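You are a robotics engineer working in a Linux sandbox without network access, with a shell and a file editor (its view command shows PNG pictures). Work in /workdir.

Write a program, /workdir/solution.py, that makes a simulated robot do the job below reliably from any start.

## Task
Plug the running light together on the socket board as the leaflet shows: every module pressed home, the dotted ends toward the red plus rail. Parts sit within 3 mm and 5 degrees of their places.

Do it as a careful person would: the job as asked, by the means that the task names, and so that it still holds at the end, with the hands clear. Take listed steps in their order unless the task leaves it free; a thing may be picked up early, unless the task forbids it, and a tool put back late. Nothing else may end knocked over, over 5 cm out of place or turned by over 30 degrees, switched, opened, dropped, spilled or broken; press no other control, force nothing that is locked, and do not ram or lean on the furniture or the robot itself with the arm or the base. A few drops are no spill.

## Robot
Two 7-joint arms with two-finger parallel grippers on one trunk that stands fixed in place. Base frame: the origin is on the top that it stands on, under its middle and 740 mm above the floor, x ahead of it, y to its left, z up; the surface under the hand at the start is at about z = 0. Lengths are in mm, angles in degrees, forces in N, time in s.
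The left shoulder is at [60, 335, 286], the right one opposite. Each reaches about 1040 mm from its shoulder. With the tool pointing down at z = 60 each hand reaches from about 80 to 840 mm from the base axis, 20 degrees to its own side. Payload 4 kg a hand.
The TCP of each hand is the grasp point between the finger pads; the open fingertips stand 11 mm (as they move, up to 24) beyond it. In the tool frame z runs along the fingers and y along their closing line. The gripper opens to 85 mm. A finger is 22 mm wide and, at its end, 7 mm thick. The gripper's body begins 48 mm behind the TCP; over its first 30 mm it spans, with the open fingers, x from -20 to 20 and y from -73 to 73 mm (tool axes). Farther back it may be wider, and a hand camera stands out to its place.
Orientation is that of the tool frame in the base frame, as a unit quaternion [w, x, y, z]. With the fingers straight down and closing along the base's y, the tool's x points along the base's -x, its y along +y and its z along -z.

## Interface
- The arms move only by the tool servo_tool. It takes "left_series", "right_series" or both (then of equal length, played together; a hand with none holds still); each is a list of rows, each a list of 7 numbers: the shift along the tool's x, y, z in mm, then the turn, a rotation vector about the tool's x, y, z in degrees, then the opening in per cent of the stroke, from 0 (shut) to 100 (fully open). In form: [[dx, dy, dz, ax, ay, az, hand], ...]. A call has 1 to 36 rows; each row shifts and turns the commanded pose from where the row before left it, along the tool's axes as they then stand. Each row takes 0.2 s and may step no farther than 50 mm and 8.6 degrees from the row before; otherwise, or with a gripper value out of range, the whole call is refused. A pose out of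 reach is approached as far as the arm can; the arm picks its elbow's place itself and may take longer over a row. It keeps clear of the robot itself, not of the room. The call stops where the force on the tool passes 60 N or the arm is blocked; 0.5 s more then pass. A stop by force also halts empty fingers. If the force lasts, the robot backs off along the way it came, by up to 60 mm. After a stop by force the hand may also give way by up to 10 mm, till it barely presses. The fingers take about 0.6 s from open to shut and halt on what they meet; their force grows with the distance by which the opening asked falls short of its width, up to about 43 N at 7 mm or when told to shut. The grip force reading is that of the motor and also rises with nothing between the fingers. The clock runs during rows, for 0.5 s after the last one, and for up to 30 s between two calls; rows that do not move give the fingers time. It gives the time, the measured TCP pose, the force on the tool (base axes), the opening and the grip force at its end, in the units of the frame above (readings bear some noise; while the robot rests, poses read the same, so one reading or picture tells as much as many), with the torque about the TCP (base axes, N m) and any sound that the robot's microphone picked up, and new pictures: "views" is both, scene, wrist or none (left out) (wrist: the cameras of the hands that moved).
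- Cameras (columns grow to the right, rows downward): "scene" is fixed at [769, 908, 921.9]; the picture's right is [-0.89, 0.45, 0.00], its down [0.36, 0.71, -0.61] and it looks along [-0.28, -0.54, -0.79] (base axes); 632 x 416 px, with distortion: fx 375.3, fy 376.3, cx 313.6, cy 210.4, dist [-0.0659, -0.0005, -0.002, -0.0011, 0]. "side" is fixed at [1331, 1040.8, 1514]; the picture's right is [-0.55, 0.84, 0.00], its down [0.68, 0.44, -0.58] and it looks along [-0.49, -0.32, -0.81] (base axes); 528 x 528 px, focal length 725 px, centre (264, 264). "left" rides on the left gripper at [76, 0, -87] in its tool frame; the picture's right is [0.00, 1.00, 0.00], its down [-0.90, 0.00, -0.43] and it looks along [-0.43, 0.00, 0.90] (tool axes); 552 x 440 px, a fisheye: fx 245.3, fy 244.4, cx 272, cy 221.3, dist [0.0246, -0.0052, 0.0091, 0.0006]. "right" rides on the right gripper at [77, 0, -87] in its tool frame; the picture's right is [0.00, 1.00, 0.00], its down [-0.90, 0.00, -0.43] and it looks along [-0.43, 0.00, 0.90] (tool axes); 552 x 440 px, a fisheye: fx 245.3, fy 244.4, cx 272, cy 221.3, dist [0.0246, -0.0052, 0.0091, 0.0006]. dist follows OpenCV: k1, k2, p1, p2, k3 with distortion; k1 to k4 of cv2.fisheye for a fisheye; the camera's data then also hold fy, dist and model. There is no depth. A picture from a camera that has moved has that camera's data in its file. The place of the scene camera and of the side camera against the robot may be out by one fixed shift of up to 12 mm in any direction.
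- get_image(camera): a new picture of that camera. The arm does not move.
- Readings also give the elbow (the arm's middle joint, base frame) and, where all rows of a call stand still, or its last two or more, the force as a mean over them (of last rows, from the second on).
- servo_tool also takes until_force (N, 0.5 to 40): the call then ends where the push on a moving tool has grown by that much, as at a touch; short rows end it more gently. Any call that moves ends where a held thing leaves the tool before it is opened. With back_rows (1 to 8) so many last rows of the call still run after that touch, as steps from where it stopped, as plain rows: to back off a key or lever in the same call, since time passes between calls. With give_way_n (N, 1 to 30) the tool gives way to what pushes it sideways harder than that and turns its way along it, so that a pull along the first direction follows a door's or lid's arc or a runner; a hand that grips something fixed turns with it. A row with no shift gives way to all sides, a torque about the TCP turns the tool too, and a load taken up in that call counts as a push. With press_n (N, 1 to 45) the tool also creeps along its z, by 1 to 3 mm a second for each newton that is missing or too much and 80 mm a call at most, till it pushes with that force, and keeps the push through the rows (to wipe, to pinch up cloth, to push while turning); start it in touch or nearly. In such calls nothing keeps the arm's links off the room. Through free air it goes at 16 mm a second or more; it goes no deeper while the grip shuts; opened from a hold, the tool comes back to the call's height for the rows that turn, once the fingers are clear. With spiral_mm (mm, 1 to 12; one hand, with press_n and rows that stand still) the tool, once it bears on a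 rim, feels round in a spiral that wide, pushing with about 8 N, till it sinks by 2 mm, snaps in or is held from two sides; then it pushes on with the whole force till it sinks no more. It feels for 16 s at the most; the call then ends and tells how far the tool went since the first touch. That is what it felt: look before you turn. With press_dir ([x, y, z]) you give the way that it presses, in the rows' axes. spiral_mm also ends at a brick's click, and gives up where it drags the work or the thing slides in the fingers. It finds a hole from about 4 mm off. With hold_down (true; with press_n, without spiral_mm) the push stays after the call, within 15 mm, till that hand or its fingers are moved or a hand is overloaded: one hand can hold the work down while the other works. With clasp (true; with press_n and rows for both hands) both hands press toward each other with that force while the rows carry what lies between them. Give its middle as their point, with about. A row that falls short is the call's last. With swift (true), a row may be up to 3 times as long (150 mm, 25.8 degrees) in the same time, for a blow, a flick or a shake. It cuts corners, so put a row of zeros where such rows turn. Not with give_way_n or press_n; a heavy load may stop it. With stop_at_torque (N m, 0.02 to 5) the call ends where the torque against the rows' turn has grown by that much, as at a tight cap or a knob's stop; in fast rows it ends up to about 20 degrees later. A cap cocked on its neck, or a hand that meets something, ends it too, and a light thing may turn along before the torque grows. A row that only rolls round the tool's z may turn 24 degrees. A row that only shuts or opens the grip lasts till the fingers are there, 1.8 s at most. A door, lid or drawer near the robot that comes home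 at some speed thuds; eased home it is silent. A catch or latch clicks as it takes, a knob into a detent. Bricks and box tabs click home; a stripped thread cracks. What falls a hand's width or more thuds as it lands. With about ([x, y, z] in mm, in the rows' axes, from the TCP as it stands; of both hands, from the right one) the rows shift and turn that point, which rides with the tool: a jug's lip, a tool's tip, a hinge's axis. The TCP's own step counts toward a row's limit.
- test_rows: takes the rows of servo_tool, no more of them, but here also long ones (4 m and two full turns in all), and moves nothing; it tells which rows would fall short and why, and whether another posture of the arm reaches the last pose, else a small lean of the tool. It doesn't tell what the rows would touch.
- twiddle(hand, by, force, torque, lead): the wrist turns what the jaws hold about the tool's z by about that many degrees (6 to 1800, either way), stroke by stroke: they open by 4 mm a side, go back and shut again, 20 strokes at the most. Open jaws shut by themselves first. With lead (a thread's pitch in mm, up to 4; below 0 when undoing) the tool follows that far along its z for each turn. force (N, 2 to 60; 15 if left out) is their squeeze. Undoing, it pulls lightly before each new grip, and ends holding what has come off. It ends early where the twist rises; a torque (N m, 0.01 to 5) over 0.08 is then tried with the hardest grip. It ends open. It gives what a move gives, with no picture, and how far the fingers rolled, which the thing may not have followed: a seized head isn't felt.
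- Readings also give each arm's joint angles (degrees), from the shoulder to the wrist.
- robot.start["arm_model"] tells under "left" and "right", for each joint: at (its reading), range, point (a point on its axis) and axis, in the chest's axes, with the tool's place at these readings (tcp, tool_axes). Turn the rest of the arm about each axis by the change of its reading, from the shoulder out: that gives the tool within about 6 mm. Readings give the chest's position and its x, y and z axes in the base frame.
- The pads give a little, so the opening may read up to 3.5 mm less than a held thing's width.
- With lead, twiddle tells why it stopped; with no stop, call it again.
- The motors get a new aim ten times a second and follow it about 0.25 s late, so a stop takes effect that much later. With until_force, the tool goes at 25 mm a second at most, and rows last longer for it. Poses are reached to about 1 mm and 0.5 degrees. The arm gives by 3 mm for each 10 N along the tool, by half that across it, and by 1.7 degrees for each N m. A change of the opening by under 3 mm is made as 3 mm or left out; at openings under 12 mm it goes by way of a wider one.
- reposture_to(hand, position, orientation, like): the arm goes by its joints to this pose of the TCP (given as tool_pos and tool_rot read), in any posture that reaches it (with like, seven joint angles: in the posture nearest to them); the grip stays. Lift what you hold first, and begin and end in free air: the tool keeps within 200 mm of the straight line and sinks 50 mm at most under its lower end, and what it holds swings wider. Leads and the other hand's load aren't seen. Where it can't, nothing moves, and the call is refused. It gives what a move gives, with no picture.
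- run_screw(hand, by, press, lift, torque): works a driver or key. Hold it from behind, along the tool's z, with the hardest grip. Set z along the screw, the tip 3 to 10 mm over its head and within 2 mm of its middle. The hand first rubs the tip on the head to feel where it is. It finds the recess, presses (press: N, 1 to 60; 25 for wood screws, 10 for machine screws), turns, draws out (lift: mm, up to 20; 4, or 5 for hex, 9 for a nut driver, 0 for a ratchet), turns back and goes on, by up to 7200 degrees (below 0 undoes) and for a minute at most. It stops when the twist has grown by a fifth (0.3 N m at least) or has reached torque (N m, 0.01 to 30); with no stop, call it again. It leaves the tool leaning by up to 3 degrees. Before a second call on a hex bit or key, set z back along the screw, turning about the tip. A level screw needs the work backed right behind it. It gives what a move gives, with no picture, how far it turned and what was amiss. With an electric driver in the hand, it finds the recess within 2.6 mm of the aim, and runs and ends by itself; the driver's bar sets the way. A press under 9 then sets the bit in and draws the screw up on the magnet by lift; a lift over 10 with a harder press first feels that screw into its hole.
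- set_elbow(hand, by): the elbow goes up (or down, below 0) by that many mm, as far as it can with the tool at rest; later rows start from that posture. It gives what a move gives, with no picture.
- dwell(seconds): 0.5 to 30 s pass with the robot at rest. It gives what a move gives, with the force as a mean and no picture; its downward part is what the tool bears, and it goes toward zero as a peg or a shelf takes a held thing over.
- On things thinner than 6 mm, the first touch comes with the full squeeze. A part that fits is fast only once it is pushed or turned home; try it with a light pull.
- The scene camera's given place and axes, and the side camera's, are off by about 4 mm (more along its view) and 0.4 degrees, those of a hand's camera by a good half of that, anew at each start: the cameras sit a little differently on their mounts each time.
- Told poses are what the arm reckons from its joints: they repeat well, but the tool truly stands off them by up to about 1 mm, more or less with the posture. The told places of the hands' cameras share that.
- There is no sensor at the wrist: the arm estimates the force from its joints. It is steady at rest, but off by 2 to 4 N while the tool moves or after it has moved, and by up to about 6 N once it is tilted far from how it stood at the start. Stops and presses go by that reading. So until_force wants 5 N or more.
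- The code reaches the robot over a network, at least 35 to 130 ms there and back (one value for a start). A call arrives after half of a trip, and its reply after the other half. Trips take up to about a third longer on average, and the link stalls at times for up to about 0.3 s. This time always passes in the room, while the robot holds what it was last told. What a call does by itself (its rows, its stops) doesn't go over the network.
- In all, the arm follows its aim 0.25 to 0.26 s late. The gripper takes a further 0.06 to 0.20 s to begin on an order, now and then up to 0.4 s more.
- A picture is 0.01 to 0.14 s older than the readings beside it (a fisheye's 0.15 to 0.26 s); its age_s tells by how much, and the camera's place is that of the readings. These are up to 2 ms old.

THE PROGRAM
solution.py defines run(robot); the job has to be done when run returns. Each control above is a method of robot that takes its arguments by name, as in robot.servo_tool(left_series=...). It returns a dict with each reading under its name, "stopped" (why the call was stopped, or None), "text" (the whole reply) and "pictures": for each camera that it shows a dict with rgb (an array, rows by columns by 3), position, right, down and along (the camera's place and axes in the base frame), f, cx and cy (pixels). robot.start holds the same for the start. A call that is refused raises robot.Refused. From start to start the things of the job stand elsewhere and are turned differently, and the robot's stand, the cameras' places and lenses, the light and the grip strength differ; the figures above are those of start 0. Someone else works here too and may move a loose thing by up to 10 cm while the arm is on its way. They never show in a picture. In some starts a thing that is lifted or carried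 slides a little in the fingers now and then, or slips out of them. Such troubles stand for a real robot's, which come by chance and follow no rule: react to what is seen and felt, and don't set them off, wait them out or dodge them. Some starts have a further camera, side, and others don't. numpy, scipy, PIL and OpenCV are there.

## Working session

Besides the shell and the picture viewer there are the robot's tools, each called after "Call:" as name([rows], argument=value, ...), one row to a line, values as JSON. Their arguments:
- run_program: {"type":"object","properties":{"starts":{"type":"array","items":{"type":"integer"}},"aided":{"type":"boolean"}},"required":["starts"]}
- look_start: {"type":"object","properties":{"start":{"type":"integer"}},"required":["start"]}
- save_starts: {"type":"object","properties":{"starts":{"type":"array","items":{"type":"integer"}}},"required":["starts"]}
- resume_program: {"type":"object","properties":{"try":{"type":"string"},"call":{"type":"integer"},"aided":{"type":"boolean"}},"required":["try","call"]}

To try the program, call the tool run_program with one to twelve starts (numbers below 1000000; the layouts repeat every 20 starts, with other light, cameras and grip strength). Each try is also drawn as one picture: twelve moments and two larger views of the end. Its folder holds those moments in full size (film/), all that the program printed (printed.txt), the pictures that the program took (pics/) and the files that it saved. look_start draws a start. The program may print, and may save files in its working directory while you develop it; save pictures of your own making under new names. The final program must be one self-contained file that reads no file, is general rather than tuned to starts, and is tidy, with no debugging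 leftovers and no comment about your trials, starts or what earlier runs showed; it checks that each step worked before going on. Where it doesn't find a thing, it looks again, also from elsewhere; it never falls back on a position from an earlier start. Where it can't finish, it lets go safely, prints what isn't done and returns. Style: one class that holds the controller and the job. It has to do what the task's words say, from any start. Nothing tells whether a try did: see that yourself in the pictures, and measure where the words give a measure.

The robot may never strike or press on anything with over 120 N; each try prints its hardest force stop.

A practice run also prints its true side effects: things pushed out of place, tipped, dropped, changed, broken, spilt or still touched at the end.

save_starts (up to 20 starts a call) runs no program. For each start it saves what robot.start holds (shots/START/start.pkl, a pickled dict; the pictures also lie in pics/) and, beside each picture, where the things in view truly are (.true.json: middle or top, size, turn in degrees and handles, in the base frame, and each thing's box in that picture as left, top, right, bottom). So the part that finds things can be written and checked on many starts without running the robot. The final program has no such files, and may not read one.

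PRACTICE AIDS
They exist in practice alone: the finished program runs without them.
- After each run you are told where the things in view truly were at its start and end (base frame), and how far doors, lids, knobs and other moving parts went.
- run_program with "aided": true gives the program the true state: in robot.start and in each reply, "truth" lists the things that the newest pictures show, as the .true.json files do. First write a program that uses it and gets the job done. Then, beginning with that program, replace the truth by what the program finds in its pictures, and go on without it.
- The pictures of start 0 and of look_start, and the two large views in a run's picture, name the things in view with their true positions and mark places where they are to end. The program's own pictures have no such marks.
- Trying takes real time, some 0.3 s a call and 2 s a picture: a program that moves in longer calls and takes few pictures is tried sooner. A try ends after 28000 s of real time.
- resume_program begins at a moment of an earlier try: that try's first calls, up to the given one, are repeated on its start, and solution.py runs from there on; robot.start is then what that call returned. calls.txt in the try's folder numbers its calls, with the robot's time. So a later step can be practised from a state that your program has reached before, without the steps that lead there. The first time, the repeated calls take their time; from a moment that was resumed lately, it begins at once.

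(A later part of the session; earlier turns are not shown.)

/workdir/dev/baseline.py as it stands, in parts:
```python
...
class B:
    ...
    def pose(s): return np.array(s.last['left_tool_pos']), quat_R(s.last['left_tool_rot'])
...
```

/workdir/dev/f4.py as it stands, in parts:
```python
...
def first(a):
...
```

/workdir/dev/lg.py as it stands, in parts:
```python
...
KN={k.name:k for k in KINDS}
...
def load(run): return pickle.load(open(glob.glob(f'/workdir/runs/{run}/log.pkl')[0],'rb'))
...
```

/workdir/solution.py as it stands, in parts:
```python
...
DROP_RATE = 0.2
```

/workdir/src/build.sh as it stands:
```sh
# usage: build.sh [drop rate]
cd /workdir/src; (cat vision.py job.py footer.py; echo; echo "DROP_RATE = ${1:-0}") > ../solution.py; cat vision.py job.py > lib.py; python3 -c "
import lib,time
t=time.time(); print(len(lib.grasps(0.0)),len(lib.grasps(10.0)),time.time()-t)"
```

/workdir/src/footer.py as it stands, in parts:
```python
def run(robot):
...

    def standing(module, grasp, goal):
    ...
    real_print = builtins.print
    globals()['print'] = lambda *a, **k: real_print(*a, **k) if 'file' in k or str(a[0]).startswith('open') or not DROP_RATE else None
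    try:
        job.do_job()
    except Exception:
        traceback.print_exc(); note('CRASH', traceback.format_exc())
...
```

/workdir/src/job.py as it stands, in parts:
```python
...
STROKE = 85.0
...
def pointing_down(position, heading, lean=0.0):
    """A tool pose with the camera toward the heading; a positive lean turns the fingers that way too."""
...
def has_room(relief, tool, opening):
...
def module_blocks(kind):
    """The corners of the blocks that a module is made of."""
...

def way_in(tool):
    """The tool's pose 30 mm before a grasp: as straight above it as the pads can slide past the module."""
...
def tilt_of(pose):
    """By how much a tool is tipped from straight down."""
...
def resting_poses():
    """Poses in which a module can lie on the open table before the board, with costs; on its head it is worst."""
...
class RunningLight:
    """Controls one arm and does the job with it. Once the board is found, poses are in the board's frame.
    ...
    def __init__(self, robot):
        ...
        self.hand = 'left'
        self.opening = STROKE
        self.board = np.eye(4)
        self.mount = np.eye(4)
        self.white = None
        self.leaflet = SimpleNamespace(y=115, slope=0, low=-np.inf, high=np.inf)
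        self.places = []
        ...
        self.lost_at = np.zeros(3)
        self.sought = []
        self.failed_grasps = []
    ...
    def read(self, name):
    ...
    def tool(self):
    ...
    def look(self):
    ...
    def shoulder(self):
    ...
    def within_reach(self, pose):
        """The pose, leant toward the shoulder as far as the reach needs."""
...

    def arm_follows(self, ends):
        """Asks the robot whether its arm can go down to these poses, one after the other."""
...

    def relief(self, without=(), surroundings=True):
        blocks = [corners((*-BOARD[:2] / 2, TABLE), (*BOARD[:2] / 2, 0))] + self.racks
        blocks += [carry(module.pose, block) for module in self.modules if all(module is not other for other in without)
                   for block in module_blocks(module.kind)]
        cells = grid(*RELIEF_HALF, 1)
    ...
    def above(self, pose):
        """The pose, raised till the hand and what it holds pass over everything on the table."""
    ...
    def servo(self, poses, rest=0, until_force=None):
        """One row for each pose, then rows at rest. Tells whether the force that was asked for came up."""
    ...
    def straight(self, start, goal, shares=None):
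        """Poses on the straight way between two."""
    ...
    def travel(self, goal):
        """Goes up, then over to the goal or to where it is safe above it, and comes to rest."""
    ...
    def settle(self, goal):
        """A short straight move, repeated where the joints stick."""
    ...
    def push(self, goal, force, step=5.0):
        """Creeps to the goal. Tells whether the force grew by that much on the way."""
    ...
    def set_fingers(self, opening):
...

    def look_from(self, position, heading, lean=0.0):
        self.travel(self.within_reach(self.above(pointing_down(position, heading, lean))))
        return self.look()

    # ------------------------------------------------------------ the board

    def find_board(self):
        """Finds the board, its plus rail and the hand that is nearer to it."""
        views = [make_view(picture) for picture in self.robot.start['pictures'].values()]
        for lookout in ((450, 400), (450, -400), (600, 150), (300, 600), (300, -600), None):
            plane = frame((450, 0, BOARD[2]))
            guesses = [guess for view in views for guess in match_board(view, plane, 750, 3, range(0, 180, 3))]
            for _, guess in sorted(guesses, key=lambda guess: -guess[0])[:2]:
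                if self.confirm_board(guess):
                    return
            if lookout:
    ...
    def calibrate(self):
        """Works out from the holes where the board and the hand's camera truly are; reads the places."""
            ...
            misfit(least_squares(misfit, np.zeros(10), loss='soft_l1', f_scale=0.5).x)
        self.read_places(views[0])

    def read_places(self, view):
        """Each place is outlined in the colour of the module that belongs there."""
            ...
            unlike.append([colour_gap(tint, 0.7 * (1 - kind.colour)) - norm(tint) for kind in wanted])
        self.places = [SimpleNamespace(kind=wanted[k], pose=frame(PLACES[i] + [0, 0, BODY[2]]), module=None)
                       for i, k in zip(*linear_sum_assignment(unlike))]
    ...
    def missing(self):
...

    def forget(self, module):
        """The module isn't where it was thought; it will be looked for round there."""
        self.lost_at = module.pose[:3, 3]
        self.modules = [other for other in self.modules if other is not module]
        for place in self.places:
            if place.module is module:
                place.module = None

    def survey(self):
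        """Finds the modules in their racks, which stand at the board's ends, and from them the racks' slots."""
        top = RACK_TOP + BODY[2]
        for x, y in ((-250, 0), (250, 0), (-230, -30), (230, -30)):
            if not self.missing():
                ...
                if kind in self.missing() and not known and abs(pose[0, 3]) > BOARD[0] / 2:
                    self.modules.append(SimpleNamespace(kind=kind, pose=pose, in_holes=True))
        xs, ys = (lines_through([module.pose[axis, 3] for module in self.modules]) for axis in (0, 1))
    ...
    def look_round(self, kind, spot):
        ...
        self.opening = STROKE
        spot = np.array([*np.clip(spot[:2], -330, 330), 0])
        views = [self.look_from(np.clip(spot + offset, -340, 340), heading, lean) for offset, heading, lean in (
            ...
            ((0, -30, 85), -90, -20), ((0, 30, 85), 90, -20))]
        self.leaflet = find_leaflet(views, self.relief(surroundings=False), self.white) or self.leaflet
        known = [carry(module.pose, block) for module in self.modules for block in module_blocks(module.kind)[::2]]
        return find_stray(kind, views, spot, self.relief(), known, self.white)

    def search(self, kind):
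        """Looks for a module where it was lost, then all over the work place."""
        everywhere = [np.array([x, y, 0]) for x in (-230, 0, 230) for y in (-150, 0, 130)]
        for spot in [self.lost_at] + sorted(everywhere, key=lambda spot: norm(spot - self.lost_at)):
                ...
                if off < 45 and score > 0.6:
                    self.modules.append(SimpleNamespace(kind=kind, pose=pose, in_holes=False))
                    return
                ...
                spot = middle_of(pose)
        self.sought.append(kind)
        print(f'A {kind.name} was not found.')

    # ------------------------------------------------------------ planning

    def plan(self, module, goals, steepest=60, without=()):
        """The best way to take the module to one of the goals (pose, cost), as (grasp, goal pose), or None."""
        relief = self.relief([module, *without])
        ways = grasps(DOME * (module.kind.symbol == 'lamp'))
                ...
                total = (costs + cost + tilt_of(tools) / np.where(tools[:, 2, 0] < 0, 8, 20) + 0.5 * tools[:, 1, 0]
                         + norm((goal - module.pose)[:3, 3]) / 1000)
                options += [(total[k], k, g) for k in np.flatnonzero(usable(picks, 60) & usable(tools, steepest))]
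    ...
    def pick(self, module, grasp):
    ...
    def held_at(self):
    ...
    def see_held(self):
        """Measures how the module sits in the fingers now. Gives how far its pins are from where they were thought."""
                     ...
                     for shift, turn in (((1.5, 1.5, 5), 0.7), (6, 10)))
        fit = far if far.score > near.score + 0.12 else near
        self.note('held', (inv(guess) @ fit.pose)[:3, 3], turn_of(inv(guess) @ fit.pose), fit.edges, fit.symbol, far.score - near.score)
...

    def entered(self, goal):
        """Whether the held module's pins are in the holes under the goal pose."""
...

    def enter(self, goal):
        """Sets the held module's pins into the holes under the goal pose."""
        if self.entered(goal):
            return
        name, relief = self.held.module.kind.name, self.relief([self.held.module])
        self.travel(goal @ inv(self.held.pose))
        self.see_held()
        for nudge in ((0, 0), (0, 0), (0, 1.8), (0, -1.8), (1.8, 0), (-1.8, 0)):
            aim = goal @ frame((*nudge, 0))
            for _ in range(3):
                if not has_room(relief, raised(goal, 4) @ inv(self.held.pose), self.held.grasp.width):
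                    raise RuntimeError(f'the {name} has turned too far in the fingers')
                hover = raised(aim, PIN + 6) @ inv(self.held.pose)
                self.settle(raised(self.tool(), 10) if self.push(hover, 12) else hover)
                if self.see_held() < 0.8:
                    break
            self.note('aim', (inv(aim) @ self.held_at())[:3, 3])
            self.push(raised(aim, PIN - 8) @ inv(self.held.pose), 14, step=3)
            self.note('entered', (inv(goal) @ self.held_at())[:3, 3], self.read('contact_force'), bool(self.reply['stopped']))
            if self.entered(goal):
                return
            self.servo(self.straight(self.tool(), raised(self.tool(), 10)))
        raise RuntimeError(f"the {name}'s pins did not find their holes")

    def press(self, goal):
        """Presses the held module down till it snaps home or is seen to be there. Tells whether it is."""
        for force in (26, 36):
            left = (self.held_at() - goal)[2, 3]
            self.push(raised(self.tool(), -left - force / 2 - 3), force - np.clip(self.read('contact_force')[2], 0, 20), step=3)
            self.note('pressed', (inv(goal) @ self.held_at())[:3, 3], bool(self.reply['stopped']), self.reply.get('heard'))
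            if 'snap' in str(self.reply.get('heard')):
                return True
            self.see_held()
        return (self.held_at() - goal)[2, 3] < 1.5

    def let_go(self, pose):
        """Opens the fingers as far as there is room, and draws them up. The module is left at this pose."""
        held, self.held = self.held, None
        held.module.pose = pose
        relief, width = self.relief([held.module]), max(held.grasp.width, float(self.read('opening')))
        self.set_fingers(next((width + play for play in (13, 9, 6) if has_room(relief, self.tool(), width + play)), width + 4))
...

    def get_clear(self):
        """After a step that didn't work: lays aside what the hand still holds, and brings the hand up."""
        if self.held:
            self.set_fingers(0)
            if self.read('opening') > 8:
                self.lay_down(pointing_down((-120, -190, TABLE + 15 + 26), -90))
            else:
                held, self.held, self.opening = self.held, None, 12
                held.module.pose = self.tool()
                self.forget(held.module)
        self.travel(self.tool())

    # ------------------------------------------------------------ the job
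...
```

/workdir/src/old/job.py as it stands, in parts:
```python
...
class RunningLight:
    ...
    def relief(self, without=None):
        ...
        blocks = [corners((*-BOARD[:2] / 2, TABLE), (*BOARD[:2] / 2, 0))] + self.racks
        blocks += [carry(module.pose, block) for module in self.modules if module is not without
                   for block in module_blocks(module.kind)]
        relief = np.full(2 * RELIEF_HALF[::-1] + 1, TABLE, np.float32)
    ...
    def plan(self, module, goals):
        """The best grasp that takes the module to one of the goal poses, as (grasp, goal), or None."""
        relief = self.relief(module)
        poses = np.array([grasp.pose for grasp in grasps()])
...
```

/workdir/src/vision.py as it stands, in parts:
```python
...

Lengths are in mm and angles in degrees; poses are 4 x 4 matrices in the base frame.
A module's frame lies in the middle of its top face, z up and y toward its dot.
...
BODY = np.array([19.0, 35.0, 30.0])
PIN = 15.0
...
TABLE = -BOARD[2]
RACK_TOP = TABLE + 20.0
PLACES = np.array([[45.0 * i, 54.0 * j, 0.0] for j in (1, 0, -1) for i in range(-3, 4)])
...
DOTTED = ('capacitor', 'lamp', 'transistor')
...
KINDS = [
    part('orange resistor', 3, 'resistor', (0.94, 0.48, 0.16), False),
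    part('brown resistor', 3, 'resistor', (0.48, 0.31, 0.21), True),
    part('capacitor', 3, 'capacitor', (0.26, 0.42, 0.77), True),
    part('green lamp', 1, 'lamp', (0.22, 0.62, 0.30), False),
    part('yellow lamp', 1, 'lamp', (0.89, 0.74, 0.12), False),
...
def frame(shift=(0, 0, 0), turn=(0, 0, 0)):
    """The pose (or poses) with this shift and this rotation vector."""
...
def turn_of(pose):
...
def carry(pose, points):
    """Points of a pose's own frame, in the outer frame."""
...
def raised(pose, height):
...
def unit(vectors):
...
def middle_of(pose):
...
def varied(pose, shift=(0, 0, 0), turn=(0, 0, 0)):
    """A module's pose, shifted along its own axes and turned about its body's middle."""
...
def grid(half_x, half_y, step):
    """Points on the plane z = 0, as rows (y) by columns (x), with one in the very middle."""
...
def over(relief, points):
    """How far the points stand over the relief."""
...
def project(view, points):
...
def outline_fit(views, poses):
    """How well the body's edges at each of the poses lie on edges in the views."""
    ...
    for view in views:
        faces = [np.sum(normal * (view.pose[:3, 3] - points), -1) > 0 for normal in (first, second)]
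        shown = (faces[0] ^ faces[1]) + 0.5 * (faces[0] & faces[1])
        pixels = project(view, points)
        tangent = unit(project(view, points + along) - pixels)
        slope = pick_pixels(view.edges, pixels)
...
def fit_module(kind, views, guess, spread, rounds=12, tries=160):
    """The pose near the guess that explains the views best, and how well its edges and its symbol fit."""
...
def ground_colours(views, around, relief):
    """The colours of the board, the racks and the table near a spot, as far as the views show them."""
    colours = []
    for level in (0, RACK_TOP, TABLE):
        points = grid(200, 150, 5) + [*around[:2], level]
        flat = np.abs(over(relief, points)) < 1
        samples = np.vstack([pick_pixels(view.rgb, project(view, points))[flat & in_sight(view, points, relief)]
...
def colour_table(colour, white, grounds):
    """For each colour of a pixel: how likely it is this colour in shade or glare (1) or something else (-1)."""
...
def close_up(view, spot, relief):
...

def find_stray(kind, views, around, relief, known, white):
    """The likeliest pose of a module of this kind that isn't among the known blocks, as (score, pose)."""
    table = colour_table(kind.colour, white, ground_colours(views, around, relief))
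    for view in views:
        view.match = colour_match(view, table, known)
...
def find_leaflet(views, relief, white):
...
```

```bash
cd /workdir/src; cp vision.py old/vision_10.py; cp job.py old/job_10.py; python3 - <<'E'
import re
v=open('vision.py').read()
old=v[v.index("        faces = [np.sum(normal * (view.pose[:3, 3] - points), -1) > 0"):v.index("        pixels = project(view, points)\n        tangent")]
new='''        facing = np.sum([first, second] * unit(view.pose[:3, 3] - points), -1)
        front, back = facing.max(0), facing.min(0)
        # An edge counts by its length in the picture; one between two shown faces counts half at most.
        shown = (front > 0) * np.where(back > 0, np.minimum(5 * back, 0.5), 1) * np.hypot(front, back)
'''
v=v.replace(old,new)
v=v.replace('''Lengths are in mm and angles in degrees; poses are 4 x 4 matrices in the base frame.''','''Lengths are in mm and angles in degrees; poses are 4 x 4 matrices.''')
open('vision.py','w').write(v)

j=open('job.py').read()
def sub(a,b,count=1):
    global j
    assert j.count(a)>=1,a
    j=j.replace(a,b) if count==0 else j.replace(a,b,count)
sub('''def way_in(tool):''','''def is_in(pose, goal):
    """Whether the pins of a module at this pose are in the holes under the goal pose."""
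    off = inv(goal) @ pose
    return norm(off[:2, 3]) < 7 and off[2, 3] < PIN - 3.5 and norm(turn_of(off)) < 10


def way_in(tool):''')
sub('''        self.white = None
''','''        self.posture = None
        self.white = None
''')
sub('''    def look_from(self, position, heading, lean=0.0):
        self.travel(self.within_reach(self.above(pointing_down(position, heading, lean))))
        return self.look()
''','''    def look_from(self, position, heading, lean=0.0):
        """A view from this tool pose, or from the nearest that is safe and neither too near nor too far for the arm."""
        outward = (position - self.shoulder()) * [1, 1, 0]
        position = position + unit(outward) * max(0.0, 280 - norm(outward))
        self.travel(self.within_reach(self.above(pointing_down(position, heading, lean))))
        return self.look()

    def withdraw(self):
        """Takes the empty hand to free air before the board, and turns the wrist back if it has gone over."""
        self.travel(pointing_down((-60, -200, 280), -90))
        if self.wrist_is_over():
            self.reply = self.robot.reposture_to(hand=self.hand, position=self.read('tool_pos').tolist(),
                                                 orientation=self.read('tool_rot').tolist(), like=self.posture.tolist())
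            self.note('unwind', self.read('joint angles'), self.reply['stopped'])
''')
sub('''    def arm_follows(self, ends):''','''    def wrist_is_over(self):
        """Whether the wrist is bent the other way than at first, as it can be after a steep grasp."""
        return self.read('joint angles')[5] * self.posture[5] < 0

    def arm_follows(self, ends):''')
sub('''        self.read_places(views[0])
''','''        self.read_places(views[0])
''')
sub('''        top = RACK_TOP + BODY[2]
        for x, y in''','''        self.modules, self.racks, top = [], [], RACK_TOP + BODY[2]
        for x, y in''')
sub('''    def forget(self, module):
        """The module isn't where it was thought; it will be looked for round there."""
        self.lost_at = module.pose[:3, 3]
        self.modules = [other for other in self.modules if other is not module]
        for place in self.places:
            if place.module is module:
                place.module = None
''','''    def loose(self, kind):
        return [module for module in self.modules if module.kind is kind and not module.place]

    def free_places(self, kind):
        return [place for place in self.places
                if place.kind is kind and all(module.place is not place for module in self.modules)]

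    def forget(self, module):
        """The module isn't where it was thought; it will be looked for round there."""
        self.lost_at = module.pose[:3, 3]
        self.modules = [other for other in self.modules if other is not module]
''')
sub("pose=frame(PLACES[i] + [0, 0, BODY[2]]), module=None)","pose=frame(PLACES[i] + [0, 0, BODY[2]]))")
sub("SimpleNamespace(kind=kind, pose=pose, in_holes=True)","SimpleNamespace(kind=kind, pose=pose, in_holes=True, place=None)")
sub("SimpleNamespace(kind=kind, pose=pose, in_holes=False)","SimpleNamespace(kind=kind, pose=pose, in_holes=False, place=None)")
sub("for y in (-150, 0, 130)]","for y in (-280, -140, 0, 130)]")
sub('''        self.sought.append(kind)
        print(f'A {kind.name} was not found.')
''','''        self.given_up.append(kind.name)
        raise RuntimeError(f'a {kind.name} was not found')

    def find_missing(self):
        for kind in self.missing():
            if kind.name not in self.given_up:
                self.search(kind)
''')
sub("self.sought = []","self.given_up = []")
sub('''steepest=60, without=()):''','''steepest=60):''')
sub("self.relief([module, *without])","self.relief(module)")
sub("def relief(self, without=(), surroundings=True):","def relief(self, without=None, surroundings=True):")
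sub('''for module in self.modules if all(module is not other for other in without)
''','''for module in self.modules if module is not without
''')
sub("self.relief([self.held.module])","self.relief(self.held.module)")
sub("self.relief([held.module])","self.relief(held.module)")
sub('''                         + norm((goal - module.pose)[:3, 3]) / 1000)''','''                         + norm((goal - module.pose)[:3, 3]) / 1000 - 3 * is_in(module.pose, goal))''')
sub('''                for place in self.places:
                    if place.module is module:
                        place.module = None
                return
''','''                module.place = None
                return
''')
sub("near.score + 0.12","near.score + 0.1")
a=j.index("    def entered(self, goal):"); b=j.index("    def let_go(self, pose):")
j=j[:a]+'''    def enter(self, goal):
        """Sets the held module's pins into the holes under the goal pose."""
        if is_in(self.held_at(), goal):
            return
        name, relief = self.held.module.kind.name, self.relief(self.held.module)
        self.travel(goal @ inv(self.held.pose))
        self.see_held()
        # The fingers fix the module along their closing line, so the holes are felt for mostly across it.
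        closing = np.abs(self.held.pose[1, :3]).round()
        for along, across in ((0, 0), (0, 0), (0, 2), (0, -2), (1.8, 0), (-1.8, 0), (0, 4), (0, -4)):
            aim = goal @ frame(along * closing + across * np.cross(closing, [0, 0, 1]))
            for _ in range(3):
                if not has_room(relief, raised(goal, 4) @ inv(self.held.pose), self.held.grasp.width):
                    raise RuntimeError(f'the {name} has turned too far in the fingers')
                hover = raised(aim, PIN + 6) @ inv(self.held.pose)
                self.settle(raised(self.tool(), 10) if self.push(hover, 12) else hover)
                if self.see_held() < 0.8:
                    break
            self.note('aim', (inv(aim) @ self.held_at())[:3, 3])
            self.push(raised(aim, PIN - 8) @ inv(self.held.pose), 14, step=3)
            self.note('entered', (inv(goal) @ self.held_at())[:3, 3], self.read('contact_force'), bool(self.reply['stopped']))
            if is_in(self.held_at(), goal):
                return
            self.servo(self.straight(self.tool(), raised(self.tool(), 10)))
        raise RuntimeError(f"the {name}'s pins did not find their holes")

    def press(self, goal):
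        """Presses the held module down till it snaps home or is seen to be there. Tells whether it is."""
        for force in (26, 36):
            left, borne = (self.held_at() - goal)[2, 3], np.clip(self.read('contact_force')[2], 0, 20)
            self.push(raised(self.tool(), -left - force / 2 - 3), force - borne, step=3)
            self.note('pressed', (inv(goal) @ self.held_at())[:3, 3], bool(self.reply['stopped']), self.reply.get('heard'))
            if 'snap' in str(self.reply.get('heard')):
                return True
            self.see_held()
            if not is_in(self.held_at(), goal):
                raise RuntimeError(f'the {self.held.module.kind.name} stands beside its holes')
        return (self.held_at() - goal)[2, 3] < 1.5

'''+j[b:]
a=j.index("    def let_go(self, pose):")
j=j[:a]+'''    def let_go(self, pose, in_holes):
        """Opens the fingers as far as there is room, and draws them up. The module is left at this pose."""
        held, self.held = self.held, None
        held.module.pose, held.module.in_holes = pose, in_holes
        relief, width = self.relief(held.module), max(held.grasp.width, float(self.read('opening')))
        play = next((play for play in (13, 9, 6) if has_room(relief, self.tool(), width + play)), 4)
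        if not in_holes:
            self.forget(held.module)
        self.set_fingers(min(width + play, STROKE))
        self.travel(self.tool())

    def leave_in(self, goal):
        self.let_go(raised(goal, np.clip((self.held_at() - goal)[2, 3], 0, 4)), in_holes=True)

    def lay_down(self, tool):
        """Lowers the held module, with the tool turned as in this pose, till it meets the table; lets it go."""
        self.travel(tool)
        self.push(raised(tool, -25), 8)
        self.let_go(self.held_at(), in_holes=False)

    def free_hand(self):
        """After a step that didn't work: lays aside what the hand still holds, or notes where it was lost."""
        self.set_fingers(0)
        if self.read('opening') > 8:
            self.lay_down(pointing_down((-120, -190, TABLE + 40), -90))
        else:
            self.let_go(self.tool(), in_holes=False)

    # ------------------------------------------------------------ the job

    def shows_home(self, view, place):
        """Whether the view shows the place's module there, the right way round."""
        fit, turned = (fit_module(place.kind, [view], varied(place.pose, turn=(0, 0, turn)),
                                  (0.7, 0.7, 1.5, 0, 0, 0.7), rounds=6, tries=80) for turn in (0, 180))
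        self.note('home', place.kind.name, (fit.pose - place.pose)[:3, 3], fit.edges, fit.symbol, turned.symbol)
        return fit.symbol > 0.55 and (place.kind.symbol not in DOTTED or fit.symbol > turned.symbol)

    def is_home(self, place, view):
        """Checks a place in this view and, if that leaves doubt, from two others."""
        return self.shows_home(view, place) or any(
            self.shows_home(self.look_from(place.pose[:3, 3] + (aside, 0, 60), -90), place) for aside in (-25, 25))

    def plug(self, module, grasp, goal):
        place = min(self.free_places(module.kind), key=lambda place: norm((place.pose - goal)[:3, 3]))
        self.pick(module, grasp)
        self.enter(goal)
        pressed = self.press(goal)
        self.leave_in(goal)
        if not (pressed and self.is_home(place, self.look())):
            raise RuntimeError(f'the {module.kind.name} has not gone home')
        module.pose, module.place = goal, place

    def stand_up(self, module, grasp, goal):
        """Sets a module loosely into holes, from where it can be taken from above."""
        self.pick(module, grasp)
        self.enter(goal)
        self.push(goal @ inv(self.held.pose), 7, step=3)
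        self.note('stood', (inv(goal) @ self.held_at())[:3, 3], bool(self.reply['stopped']), self.reply.get('heard'))
        self.leave_in(goal)

    def take_aside(self, module, grasp, goal):
        """Lays a module on the open table, where it can be taken in a better way."""
        self.pick(module, grasp)
        self.lay_down(goal @ grasp.pose)

    def moves_for(self, module):
        """What may bring a module nearer to its place, the best first, as (step, module, goals, steepest tool)."""
        def either_way(poses, cost, turns=(0, 180)):
            return [(varied(pose, turn=(0, 0, turn)), cost) for pose in poses for turn in turns]

        def distance(pose):
            return norm((pose - module.pose)[:2, 3])

        turns = (0,) if module.kind.symbol in DOTTED else (0, 180)
        places = either_way([place.pose for place in self.free_places(module.kind)], 0, turns)
        if module.in_holes:
            yield self.plug, module, places, 46
        else:
            yield self.stand_up, module, places + either_way(self.slots, 1.5), 60
            yield self.take_aside, module, resting_poses(), 60
        # Where the fingers have no room, a neighbour goes to a slot elsewhere; one that is home goes last.
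        elsewhere = either_way([slot for slot in self.slots if distance(slot) > 120], 0)
        for other in sorted(self.modules, key=lambda other: (bool(other.place), distance(other.pose))):
            if other is not module and distance(other.pose) < 70:
                yield self.stand_up, other, elsewhere, 60
        yield self.take_aside, module, resting_poses(), 60

    def advance(self, kind):
        """Takes one module of this kind to its place or, if it has fallen over, a step toward that."""
        if self.wrist_is_over():
            self.withdraw()
        chosen = min(self.loose(kind), key=lambda module: (module.in_holes, norm(module.pose[:3, 3] - self.shoulder())))
        for step, module, goals, steepest in self.moves_for(chosen):
            plan = self.plan(module, goals, steepest)
            self.note('plan', step.__name__, module is chosen or 'ROOM', plan and (plan[0].way, plan[0].opening, plan[1][:3, 3], tilt_of(module.pose @ plan[0].pose), tilt_of(plan[1] @ plan[0].pose)))
            if plan:
                return step(module, *plan)
        self.forget(chosen)
        raise RuntimeError(f'the fingers cannot get at a {kind.name}')

    def note(self, *things):
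        pass

    def attempt(self, step, *arguments):
        """Runs a step, with the hand freed first. Tells whether it worked."""
        try:
            if self.held:
                self.free_hand()
            step(*arguments)
        except (RuntimeError, self.robot.Refused) as trouble:
            print(f'Setback: {trouble}.')
            self.note('TROUBLE', str(trouble)[:120])
            return False
        return True

    def prepare(self):
        self.find_board()
        self.posture = self.read('joint angles')
        self.calibrate()
        self.survey()
        self.note('board', self.board[:3, 3], turn_of(self.board), self.mount[:3, 3], turn_of(self.mount), len(self.modules))

    def plug_in(self, kind):
        """One step of the leaflet: all modules of one kind."""
        for _ in range(kind.count + 12):
            if not self.free_places(kind):
                return
            self.attempt(self.find_missing)
            if self.loose(kind):
                self.attempt(self.advance, kind)

    def inspect(self):
        """Looks at the whole board once more; what isn't home there will be looked for."""
        for x in (90, -90):
            view = self.look_from((x, 35, 130), -90)
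            for module in [module for module in self.modules if module.place and (module.pose[0, 3] > 0) == (x > 0)]:
                if not self.is_home(module.place, view):
                    self.forget(module)

    def not_done(self):
        return [kind.name for kind in KINDS if not self.places or self.free_places(kind)]

    def do_job(self):
        if any(self.attempt(self.prepare) for _ in range(3)):
            for _ in range(3):
                self.given_up = []
                for kind in KINDS:
                    self.plug_in(kind)
                if self.attempt(self.inspect) and not self.not_done():
                    break
            any(self.attempt(self.withdraw) for _ in range(3))
        if self.not_done():
            print('Not plugged in:', ', '.join(self.not_done()))
        else:
            print('The running light is plugged together.')
'''
open('job.py','w').write(j)
E
grep -n "entered(\|place.module\|sought\|get_clear" job.py footer.py; cat > run_final.py <<'E'


def run(robot):
    RunningLight(robot).do_job()
E
```

```text
(no output)
```

```bash
cd /workdir/src; python3 - <<'E'
j=open('job.py').read()
def sub(a,b):
    global j
    assert j.count(a)==1,(j.count(a),a)
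    j=j.replace(a,b)
a=j.index("    def free_hand(self):"); b=j.index("    # ------------------------------------------------------------ the job")
j=j[:a]+'''    def get_clear(self):
        """Where a step was broken off: lays aside what the hand holds or notes where it lost it; brings the hand up."""
        if self.held:
            self.set_fingers(0)
            if self.read('opening') > 8:
                self.lay_down(pointing_down((-120, -190, TABLE + 40), -90))
            else:
                self.let_go(self.tool(), in_holes=False)
        elif (self.above(self.tool()) - self.tool())[2, 3] > 3:
            self.travel(self.tool())

'''+j[b:]
a=j.index("    def attempt(self"); b=j.index("    def prepare(self):")
j=j[:a]+'''    def attempt(self, step, *arguments, tries=1):
        """Runs a step, with the hand empty and clear at its start. Tells whether it worked."""
        for _ in range(tries):
            try:
                self.get_clear()
                step(*arguments)
                return True
            except (RuntimeError, self.robot.Refused) as trouble:
                print(f'Setback: {trouble}.')
                self.note('TROUBLE', str(trouble)[:120])
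        return False

'''+j[b:]
sub("if any(self.attempt(self.prepare) for _ in range(3)):","if self.attempt(self.prepare, tries=3):")
sub("any(self.attempt(self.withdraw) for _ in range(3))","self.attempt(self.withdraw, tries=3)")
sub('''either_way(self.slots, 1.5), 60
            yield self.take_aside, module, resting_poses(), 60
''','''either_way(self.slots, 1.5), 60
        yield self.take_aside, module, resting_poses(), 60
''')
sub('''                yield self.stand_up, other, elsewhere, 60
        yield self.take_aside, module, resting_poses(), 60
''','''                yield self.stand_up, other, elsewhere, 60
''')
sub('''        self.opening = STROKE
        spot = np.array([*np.clip''','''        spot = np.array([*np.clip''')
sub('''        outward = (position - self.shoulder()) * [1, 1, 0]
''','''        self.opening = STROKE
        outward = (position - self.shoulder()) * [1, 1, 0]
''')
sub('''        self.travel(pointing_down((-60, -200, 280), -90))
''','''        self.opening = STROKE
        self.travel(pointing_down((-60, -200, 280), -90))
''')
open('job.py','w').write(j)
f=open('footer.py').read()
f=f.replace("str(a[0]).startswith('open') or not DROP_RATE","not str(a[0]).startswith('Setback') or not DROP_RATE")
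f=f.replace("""    try:
        job.do_job()""","""    try:
        if DROP_RATE < 0:
            job.prepare()
            job.attempt(job.search, KINDS[int(rng.integers(9))])
            job.attempt(job.withdraw)
        else:
            job.do_job()""")
open('footer.py','w').write(f)
E
sh build.sh -1; cd ../dev; OMP_NUM_THREADS=1 OPENBLAS_NUM_THREADS=1 timeout 550 python3 f6.py
```

```text
21132 16452 1.0228588581085205
```

View /workdir/v/a.png

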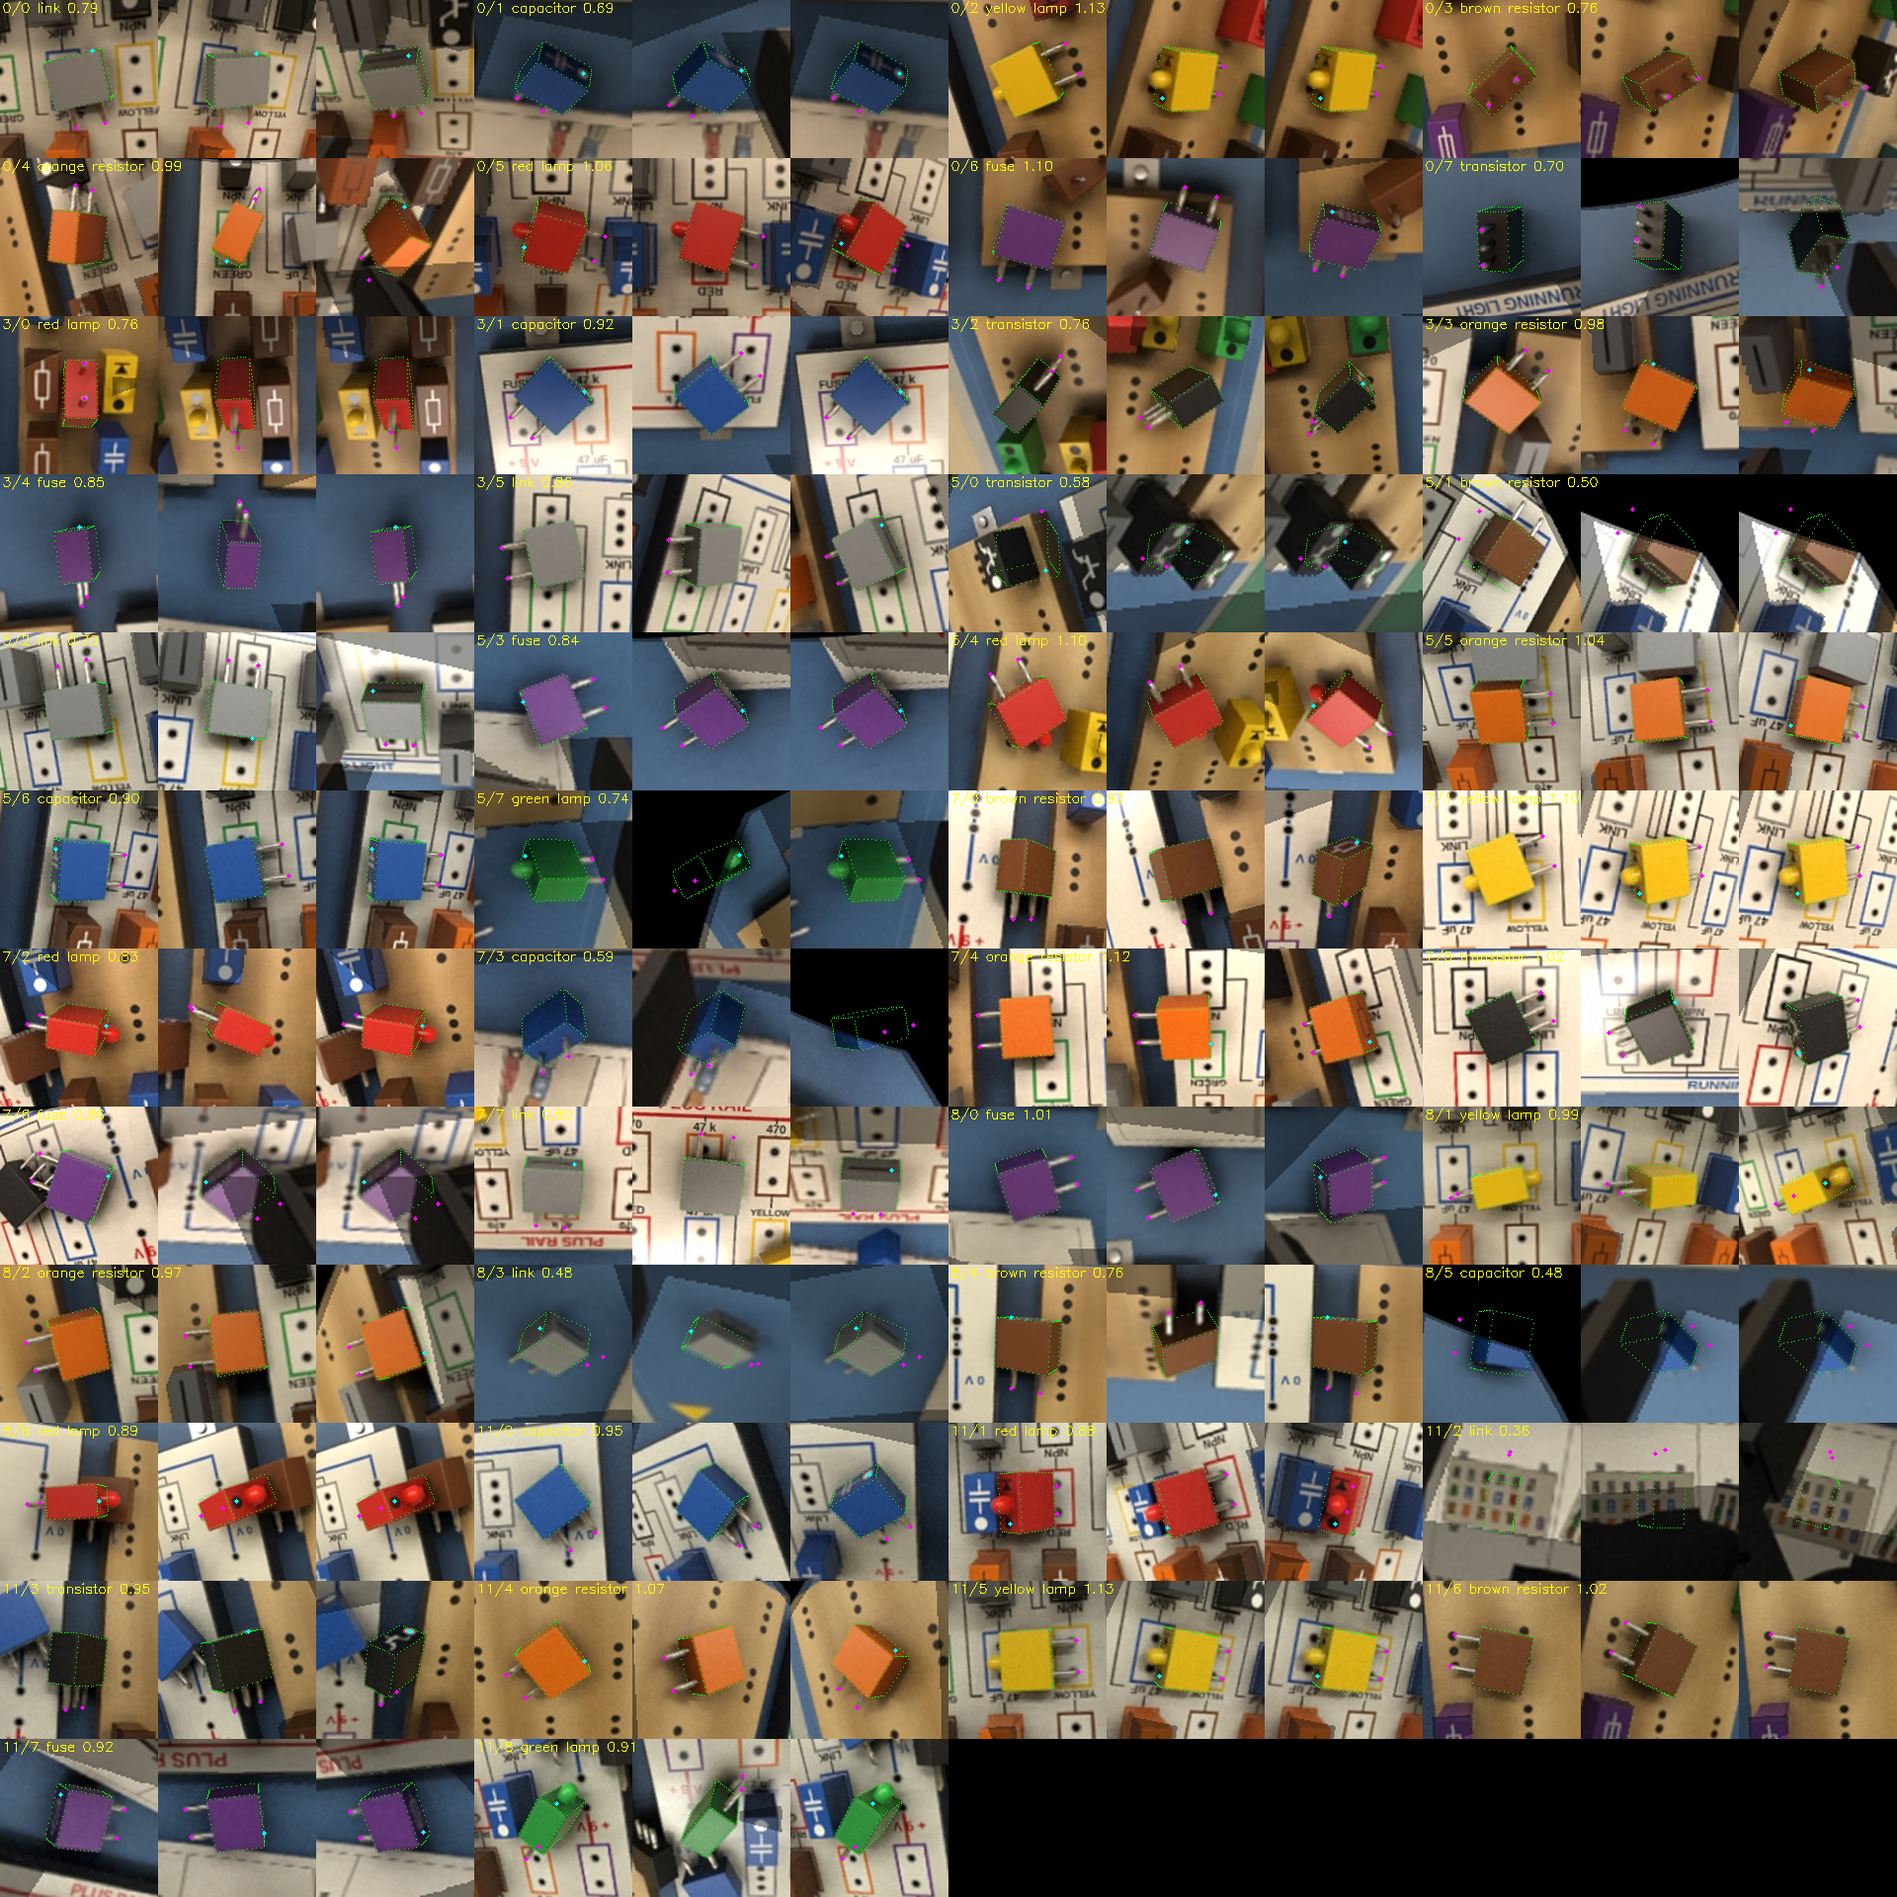

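Call:
run_program(starts=[12])

```text
start 12: the program ran to its end; ended at 372 s after 142 calls; force stops 0; side effects: none; picture: runs/011_start12/film.png
truly, at the start (base frame, mm): fuse module middle [759.0, 502.0, 28.0], turned -135.0 degrees; orange resistor module middle [406.0, 221.0, 28.0], turned -135.0 degrees; brown resistor module middle [687.0, 575.0, 28.0], turned -135.0 degrees; capacitor module middle [755.0, 570.0, 28.0], turned -135.0 degrees; red lamp module middle [683.0, 642.0, 33.0], turned 45.0 degrees; link module middle [338.0, 225.0, 28.0], turned -135.0 degrees; transistor module middle [374.0, 189.0, 28.0], turned -135.0 degrees; orange resistor module middle [401.0, 289.0, 28.0], turned -135.0 degrees; brown resistor module middle [333.0, 293.0, 28.0], turned -135.0 degrees; capacitor module middle [715.0, 674.0, 28.0], turned 45.0 degrees; yellow lamp module middle [719.0, 606.0, 33.0], turned -135.0 degrees; link module middle [437.0, 253.0, 28.0], turned -135.0 degrees; transistor module middle [365.0, 325.0, 28.0], turned -135.0 degrees; orange resistor module middle [302.0, 261.0, 28.0], turned -135.0 degrees; brown resistor module middle [723.0, 538.0, 28.0], turned -135.0 degrees; capacitor module middle [651.0, 611.0, 28.0], turned -135.0 degrees
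truly, at the end (base frame, mm): fuse module middle [759.0, 502.0, 28.0], turned -135.0 degrees; orange resistor module middle [406.0, 221.0, 28.0], turned -135.0 degrees; brown resistor module middle [687.0, 575.0, 28.0], turned -135.0 degrees; capacitor module middle [755.0, 570.0, 28.0], turned -135.0 degrees; red lamp module middle [683.0, 642.0, 33.0], turned 45.0 degrees; link module middle [338.0, 225.0, 28.0], turned -135.0 degrees; transistor module middle [374.0, 189.0, 28.0], turned -135.0 degrees; orange resistor module middle [401.0, 289.0, 28.0], turned -135.0 degrees; brown resistor module middle [333.0, 293.0, 28.0], turned -135.0 degrees; capacitor module middle [715.0, 674.0, 28.0], turned 45.0 degrees; yellow lamp module middle [719.0, 606.0, 33.0], turned -135.0 degrees; link module middle [437.0, 253.0, 28.0], turned -135.0 degrees; transistor module middle [365.0, 325.0, 28.0], turned -135.0 degrees; orange resistor module middle [302.0, 261.0, 28.0], turned -135.0 degrees; brown resistor module middle [723.0, 538.0, 28.0], turned -135.0 degrees; capacitor module middle [651.0, 611.0, 28.0], turned -135.0 degrees
```

```bash
cd /workdir; cut -c1-170 runs/011_start12/notes.txt; cd dev; python3 - <<'E'
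from lg import *
L=load('011_start12')
J=np.array([d['joints'] for d in L['views']]);print(J.min(0),J.max(0))
T=np.array([d['tool'][:3,3] for d in L['views']]);print(T.min(0),T.max(0))
E
```

```text
15 v1 elbow [   1.6   55.4   16.5   50.     2.5   87.6 -126.3] 3.48 None
32 v4 elbow [-26.4  33.8 -21.2  90.   13.8  58.8  45.9] 6.06 None
58 v9 board [562.4  413.32  24.52] [  -0.     -0.   -134.91] [-0.05 -1.66 -8.65] [-0.21  0.14  0.02] 19
86 v14 stray green lamp [0. 0. 0.] 0.30 (array([256.05,  32.32,  62.9 ]), array([-0.63, -0.54,  0.56]))
117 v19 stray green lamp [0 0 0] 0.33 (array([258.63,  32.91,  62.43]), array([-0.52, -0.48,  0.71]))
148 v24 stray green lamp [  0 130   0] 0 False
179 v29 stray green lamp [   0 -140    0] 0.24 (array([ 264.1 , -112.19,   64.69]), array([0.99, 0.05, 0.13]))
210 v34 stray green lamp [-230    0    0] 0 False
242 v38 elbow [ 10.3  37.9 -17.5  98.6  18.7  65.5   7.7] 5.36 None
243 v39 stray green lamp [230   0   0] 0.63 (array([376.6 , 140.13, -13.32]), array([ 0.99, -0.07, -0.07]))
258 v39 elbow [ 15.2  38.3 -31.3  92.4  22.7  56.  170.7] 15.48 None
263 v40 elbow [ 18.6  39.1 -27.3  96.1  22.2  50.1 169.9] 12.85 None
285 v41 elbow [  31.1   40.3   16.4   89.   -13.    52.5 -145. ] 3.71 None
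301 v43 elbow [ 28.8  45.1 -15.3  69.8  11.9  86.5   0.4] 4.52 None
302 v44 stray green lamp [376.6  140.13 -13.32] 0.70 (array([384.03, 205.31,  -9.21]), array([ 1.  ,  0.05, -0.02]))
318 v44 elbow [ 20.5  44.9 -29.   78.1  22.7  62.9 172.1] 15.15 None
322 v45 elbow [ 21.5  45.7 -28.2  81.   23.3  59.3 170.4] 15.24 None
344 v46 elbow [  31.4   46.3   15.1   74.1  -12.7   61.1 -149.6] 3.25 None
359 v49 stray green lamp [384.03 205.31  -9.21] 0.66 (array([379.27, 183.56,  36.45]), array([ 0.71, -0.2 , -0.68]))
372 v49 cpu 33.17
[ -41.5   17.4  -34.1   23.8  -48.1   12.  -155.3] [ 46.1  69.9  29.  139.7  33.5 108.5 171. ]
[-340.27 -169.9    78.68] [563.7 414.3 314.6]
```

```bash
cd /workdir/src; python3 - <<'E'
v=open('vision.py').read()
def sub(a,b):
    global v
    assert v.count(a)==1,(v.count(a),a)
    v=v.replace(a,b)
sub('''    """The colours of the board, the racks and the table near a spot, as far as the views show them."""
    colours = []
    for level in (0, RACK_TOP, TABLE):
        points = grid(200, 150, 5) + [*around[:2], level]
''','''    """The colours of the board, the racks and the mats round a spot, as far as the views show them."""
    colours = []
    for aside, level in ((0, 0), (0, RACK_TOP), (0, TABLE), (-300, TABLE), (300, TABLE)):
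        points = grid(200, 150, 5) + [around[0] + aside, around[1], level]
''')
sub('''def find_stray(kind, views, around, relief, known, white):
    """The likeliest pose of a module of this kind that isn't among the known blocks, as (score, pose)."""
    table = colour_table(kind.colour, white, ground_colours(views, around, relief))
''','''def find_stray(table, kind, views, around, relief, known):
    """The likeliest pose of a module with this colour table that isn't among the known blocks, as (score, pose)."""
''')
open('vision.py','w').write(v)
v=open('job.py').read()
sub('''        self.leaflet = find_leaflet(views, self.relief(surroundings=False), self.white) or self.leaflet
''','''        bare = self.relief(surroundings=False)
        self.leaflet = find_leaflet(views, bare, self.white) or self.leaflet
        table = colour_table(kind.colour, self.white, ground_colours(views, spot, bare))
''')
sub("find_stray(kind, views, spot, self.relief(), known, self.white)","find_stray(table, kind, views, spot, self.relief(), known)")
open('job.py','w').write(v)
E
sh build.sh -1; cd ../dev; cp ../src/old/vision_10.py /dev/null; cat > f7.py <<'E'
from lg import *
import time, multiprocessing as mp
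def work(a):
    run,k,ids,at,kn,mods=a; L=load(run); views=[]
    for i in ids:
        v = view(L['views'][i]); v.tool = L['views'][i]['tool']; views.append(v)
    job = RunningLight(SimpleNamespace(start={})); job.racks = L['racks']; kind=KN[kn]
    job.modules = [SimpleNamespace(kind=KN[n], pose=p) for n, p in mods]
    bare=job.relief(surroundings=False)
    job.leaflet=find_leaflet(views,bare,L['white']) or job.leaflet
    relief=job.relief()
    known=[carry(m.pose,b) for m in job.modules for b in module_blocks(m.kind)[::2]]
    t=time.time()
    table=colour_table(kind.colour,L['white'],ground_colours(views,at,bare)); t=time.time()-t
    score,pose=find_stray(table,kind,views,at,relief,known)
    if pose is None: return f'{run[9:]}/{k} {kn[:6]} none'
    near=[close_up(v,middle_of(pose),relief) for v in views]; near=[v for v in near if v.seen.mean()>.15]
    return f'{run[9:]}/{k} {kn[:6]} {score:.2f} e{outline_fit(near,pose[None])[0]:.2f} d{norm((middle_of(pose)-at)[:2]):.0f}'
if __name__=='__main__':
    cv2.setNumThreads(1)
    jobs=[]
    for s in (0,3,5,7,8,11):
        for k,c in enumerate(load(f'009_start{s}')['cases']): jobs.append((f'009_start{s}',k,c['views'],c['at'],c['kind'],c['modules']))
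    L=load('011_start12')
    for last,at in ((14,(0,0)),(24,(0,130)),(29,(0,-140)),(34,(-230,0)),(39,(230,0)),(44,(330,140)),(49,(330,205))):
        for kn in ('green lamp','link','capacitor','transistor','brown resistor'):
            jobs.append(('011_start12',last,range(last-4,last+1),np.array([*at,0.]),kn,L['views'][last]['modules']))
    print(' | '.join(mp.Pool(2).map(work,jobs,1)))
E
time OMP_NUM_THREADS=1 OPENBLAS_NUM_THREADS=1 timeout 570 python3 f7.py
```

```text
21132 16452 0.9745669364929199
0/0 link 0.79 e0.58 d43 | 0/1 capaci 0.69 e0.48 d182 | 0/2 yellow 1.13 e0.65 d34 | 0/3 brown  0.76 e0.54 d88 | 0/4 orange 0.99 e0.62 d115 | 0/5 red la 1.05 e0.63 d9 | 0/6 fuse 1.09 e0.62 d20 | 0/7 transi 0.69 e0.55 d114 | 3/0 red la 0.77 e0.62 d49 | 3/1 capaci 0.92 e0.60 d78 | 3/2 transi 0.76 e0.61 d87 | 3/3 orange 0.98 e0.57 d57 | 3/4 fuse 0.85 e0.54 d100 | 3/5 link 0.86 e0.53 d15 | 5/0 transi 0.58 e0.31 d256 | 5/1 brown  0.50 e0.36 d163 | 5/2 link 0.70 e0.52 d48 | 5/3 fuse 0.83 e0.53 d135 | 5/4 red la 1.10 e0.63 d73 | 5/5 orange 1.04 e0.62 d54 | 5/6 capaci 0.89 e0.58 d48 | 5/7 green  0.74 e0.53 d229 | 7/0 brown  0.93 e0.61 d48 | 7/1 yellow 1.10 e0.61 d19 | 7/2 red la 0.83 e0.60 d44 | 7/3 capaci 0.59 e0.48 d190 | 7/4 orange 1.12 e0.67 d23 | 7/5 transi 0.96 e0.57 d13 | 7/6 fuse 0.82 e0.54 d119 | 7/7 link 0.80 e0.61 d89 | 8/0 fuse 1.02 e0.54 d102 | 8/1 yellow 0.99 e0.63 d14 | 8/2 orange 0.97 e0.57 d66 | 8/3 link 0.48 e0.36 d202 | 8/4 brown  0.75 e0.51 d81 | 8/5 capaci 0.49 e0.41 d192 | 8/6 red la 0.89 e0.57 d42 | 11/0 capaci 0.94 e0.63 d34 | 11/1 red la 0.88 e0.55 d18 | 11/2 link 0.36 e0.36 d206 | 11/3 transi 0.94 e0.53 d25 | 11/4 orange 1.07 e0.65 d58 | 11/5 yellow 1.13 e0.64 d27 | 11/6 brown  1.01 e0.61 d101 | 11/7 fuse 0.92 e0.50 d137 | 11/8 green  0.90 e0.60 d36 | 12/14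 green  none | 12/14 link 0.32 e0.38 d254 | 12/14 capaci 0.34 e0.33 d207 | 12/14 transi 0.01 e0.25 d107 | 12/14 brown  0.41 e0.36 d213 | 12/24 green  none | 12/24 link none | 12/24 capaci none | 12/24 transi 0.01 e0.21 d38 | 12/24 brown  0.37 e0.31 d202 | 12/29 green  0.31 e0.16 d267 | 12/29 link 0.08 e0.28 d116 | 12/29 capaci 0.19 e0.34 d179 | 12/29 transi 0.40 e0.31 d214 | 12/29 brown  0.32 e0.34 d209 | 12/34 green  0.31 e0.20 d198 | 12/34 link none | 12/34 capaci 0.35 e0.17 d210 | 12/34 transi 0.50 e0.27 d199 | 12/34 brown  0.24 e0.29 d19 | 12/39 green  none | 12/39 link none | 12/39 capaci 0.24 e0.30 d60 | 12/39 transi 0.22 e0.28 d59 | 12/39 brown  0.28 e0.32 d45 | 12/44 green  none | 12/44 link 0.27 e0.36 d163 | 12/44 capaci none | 12/44 transi 0.49 e0.35 d175 | 12/44 brown  0.22 e0.23 d153 | 12/49 green  none | 12/49 link 0.16 e0.25 d159 | 12/49 capaci 0.09 e0.18 d108 | 12/49 transi 0.38 e0.27 d206 | 12/49 brown  0.36 e0.34 d166
real	2m22.439s
user	4m39.817s
sys	0m1.568s
```

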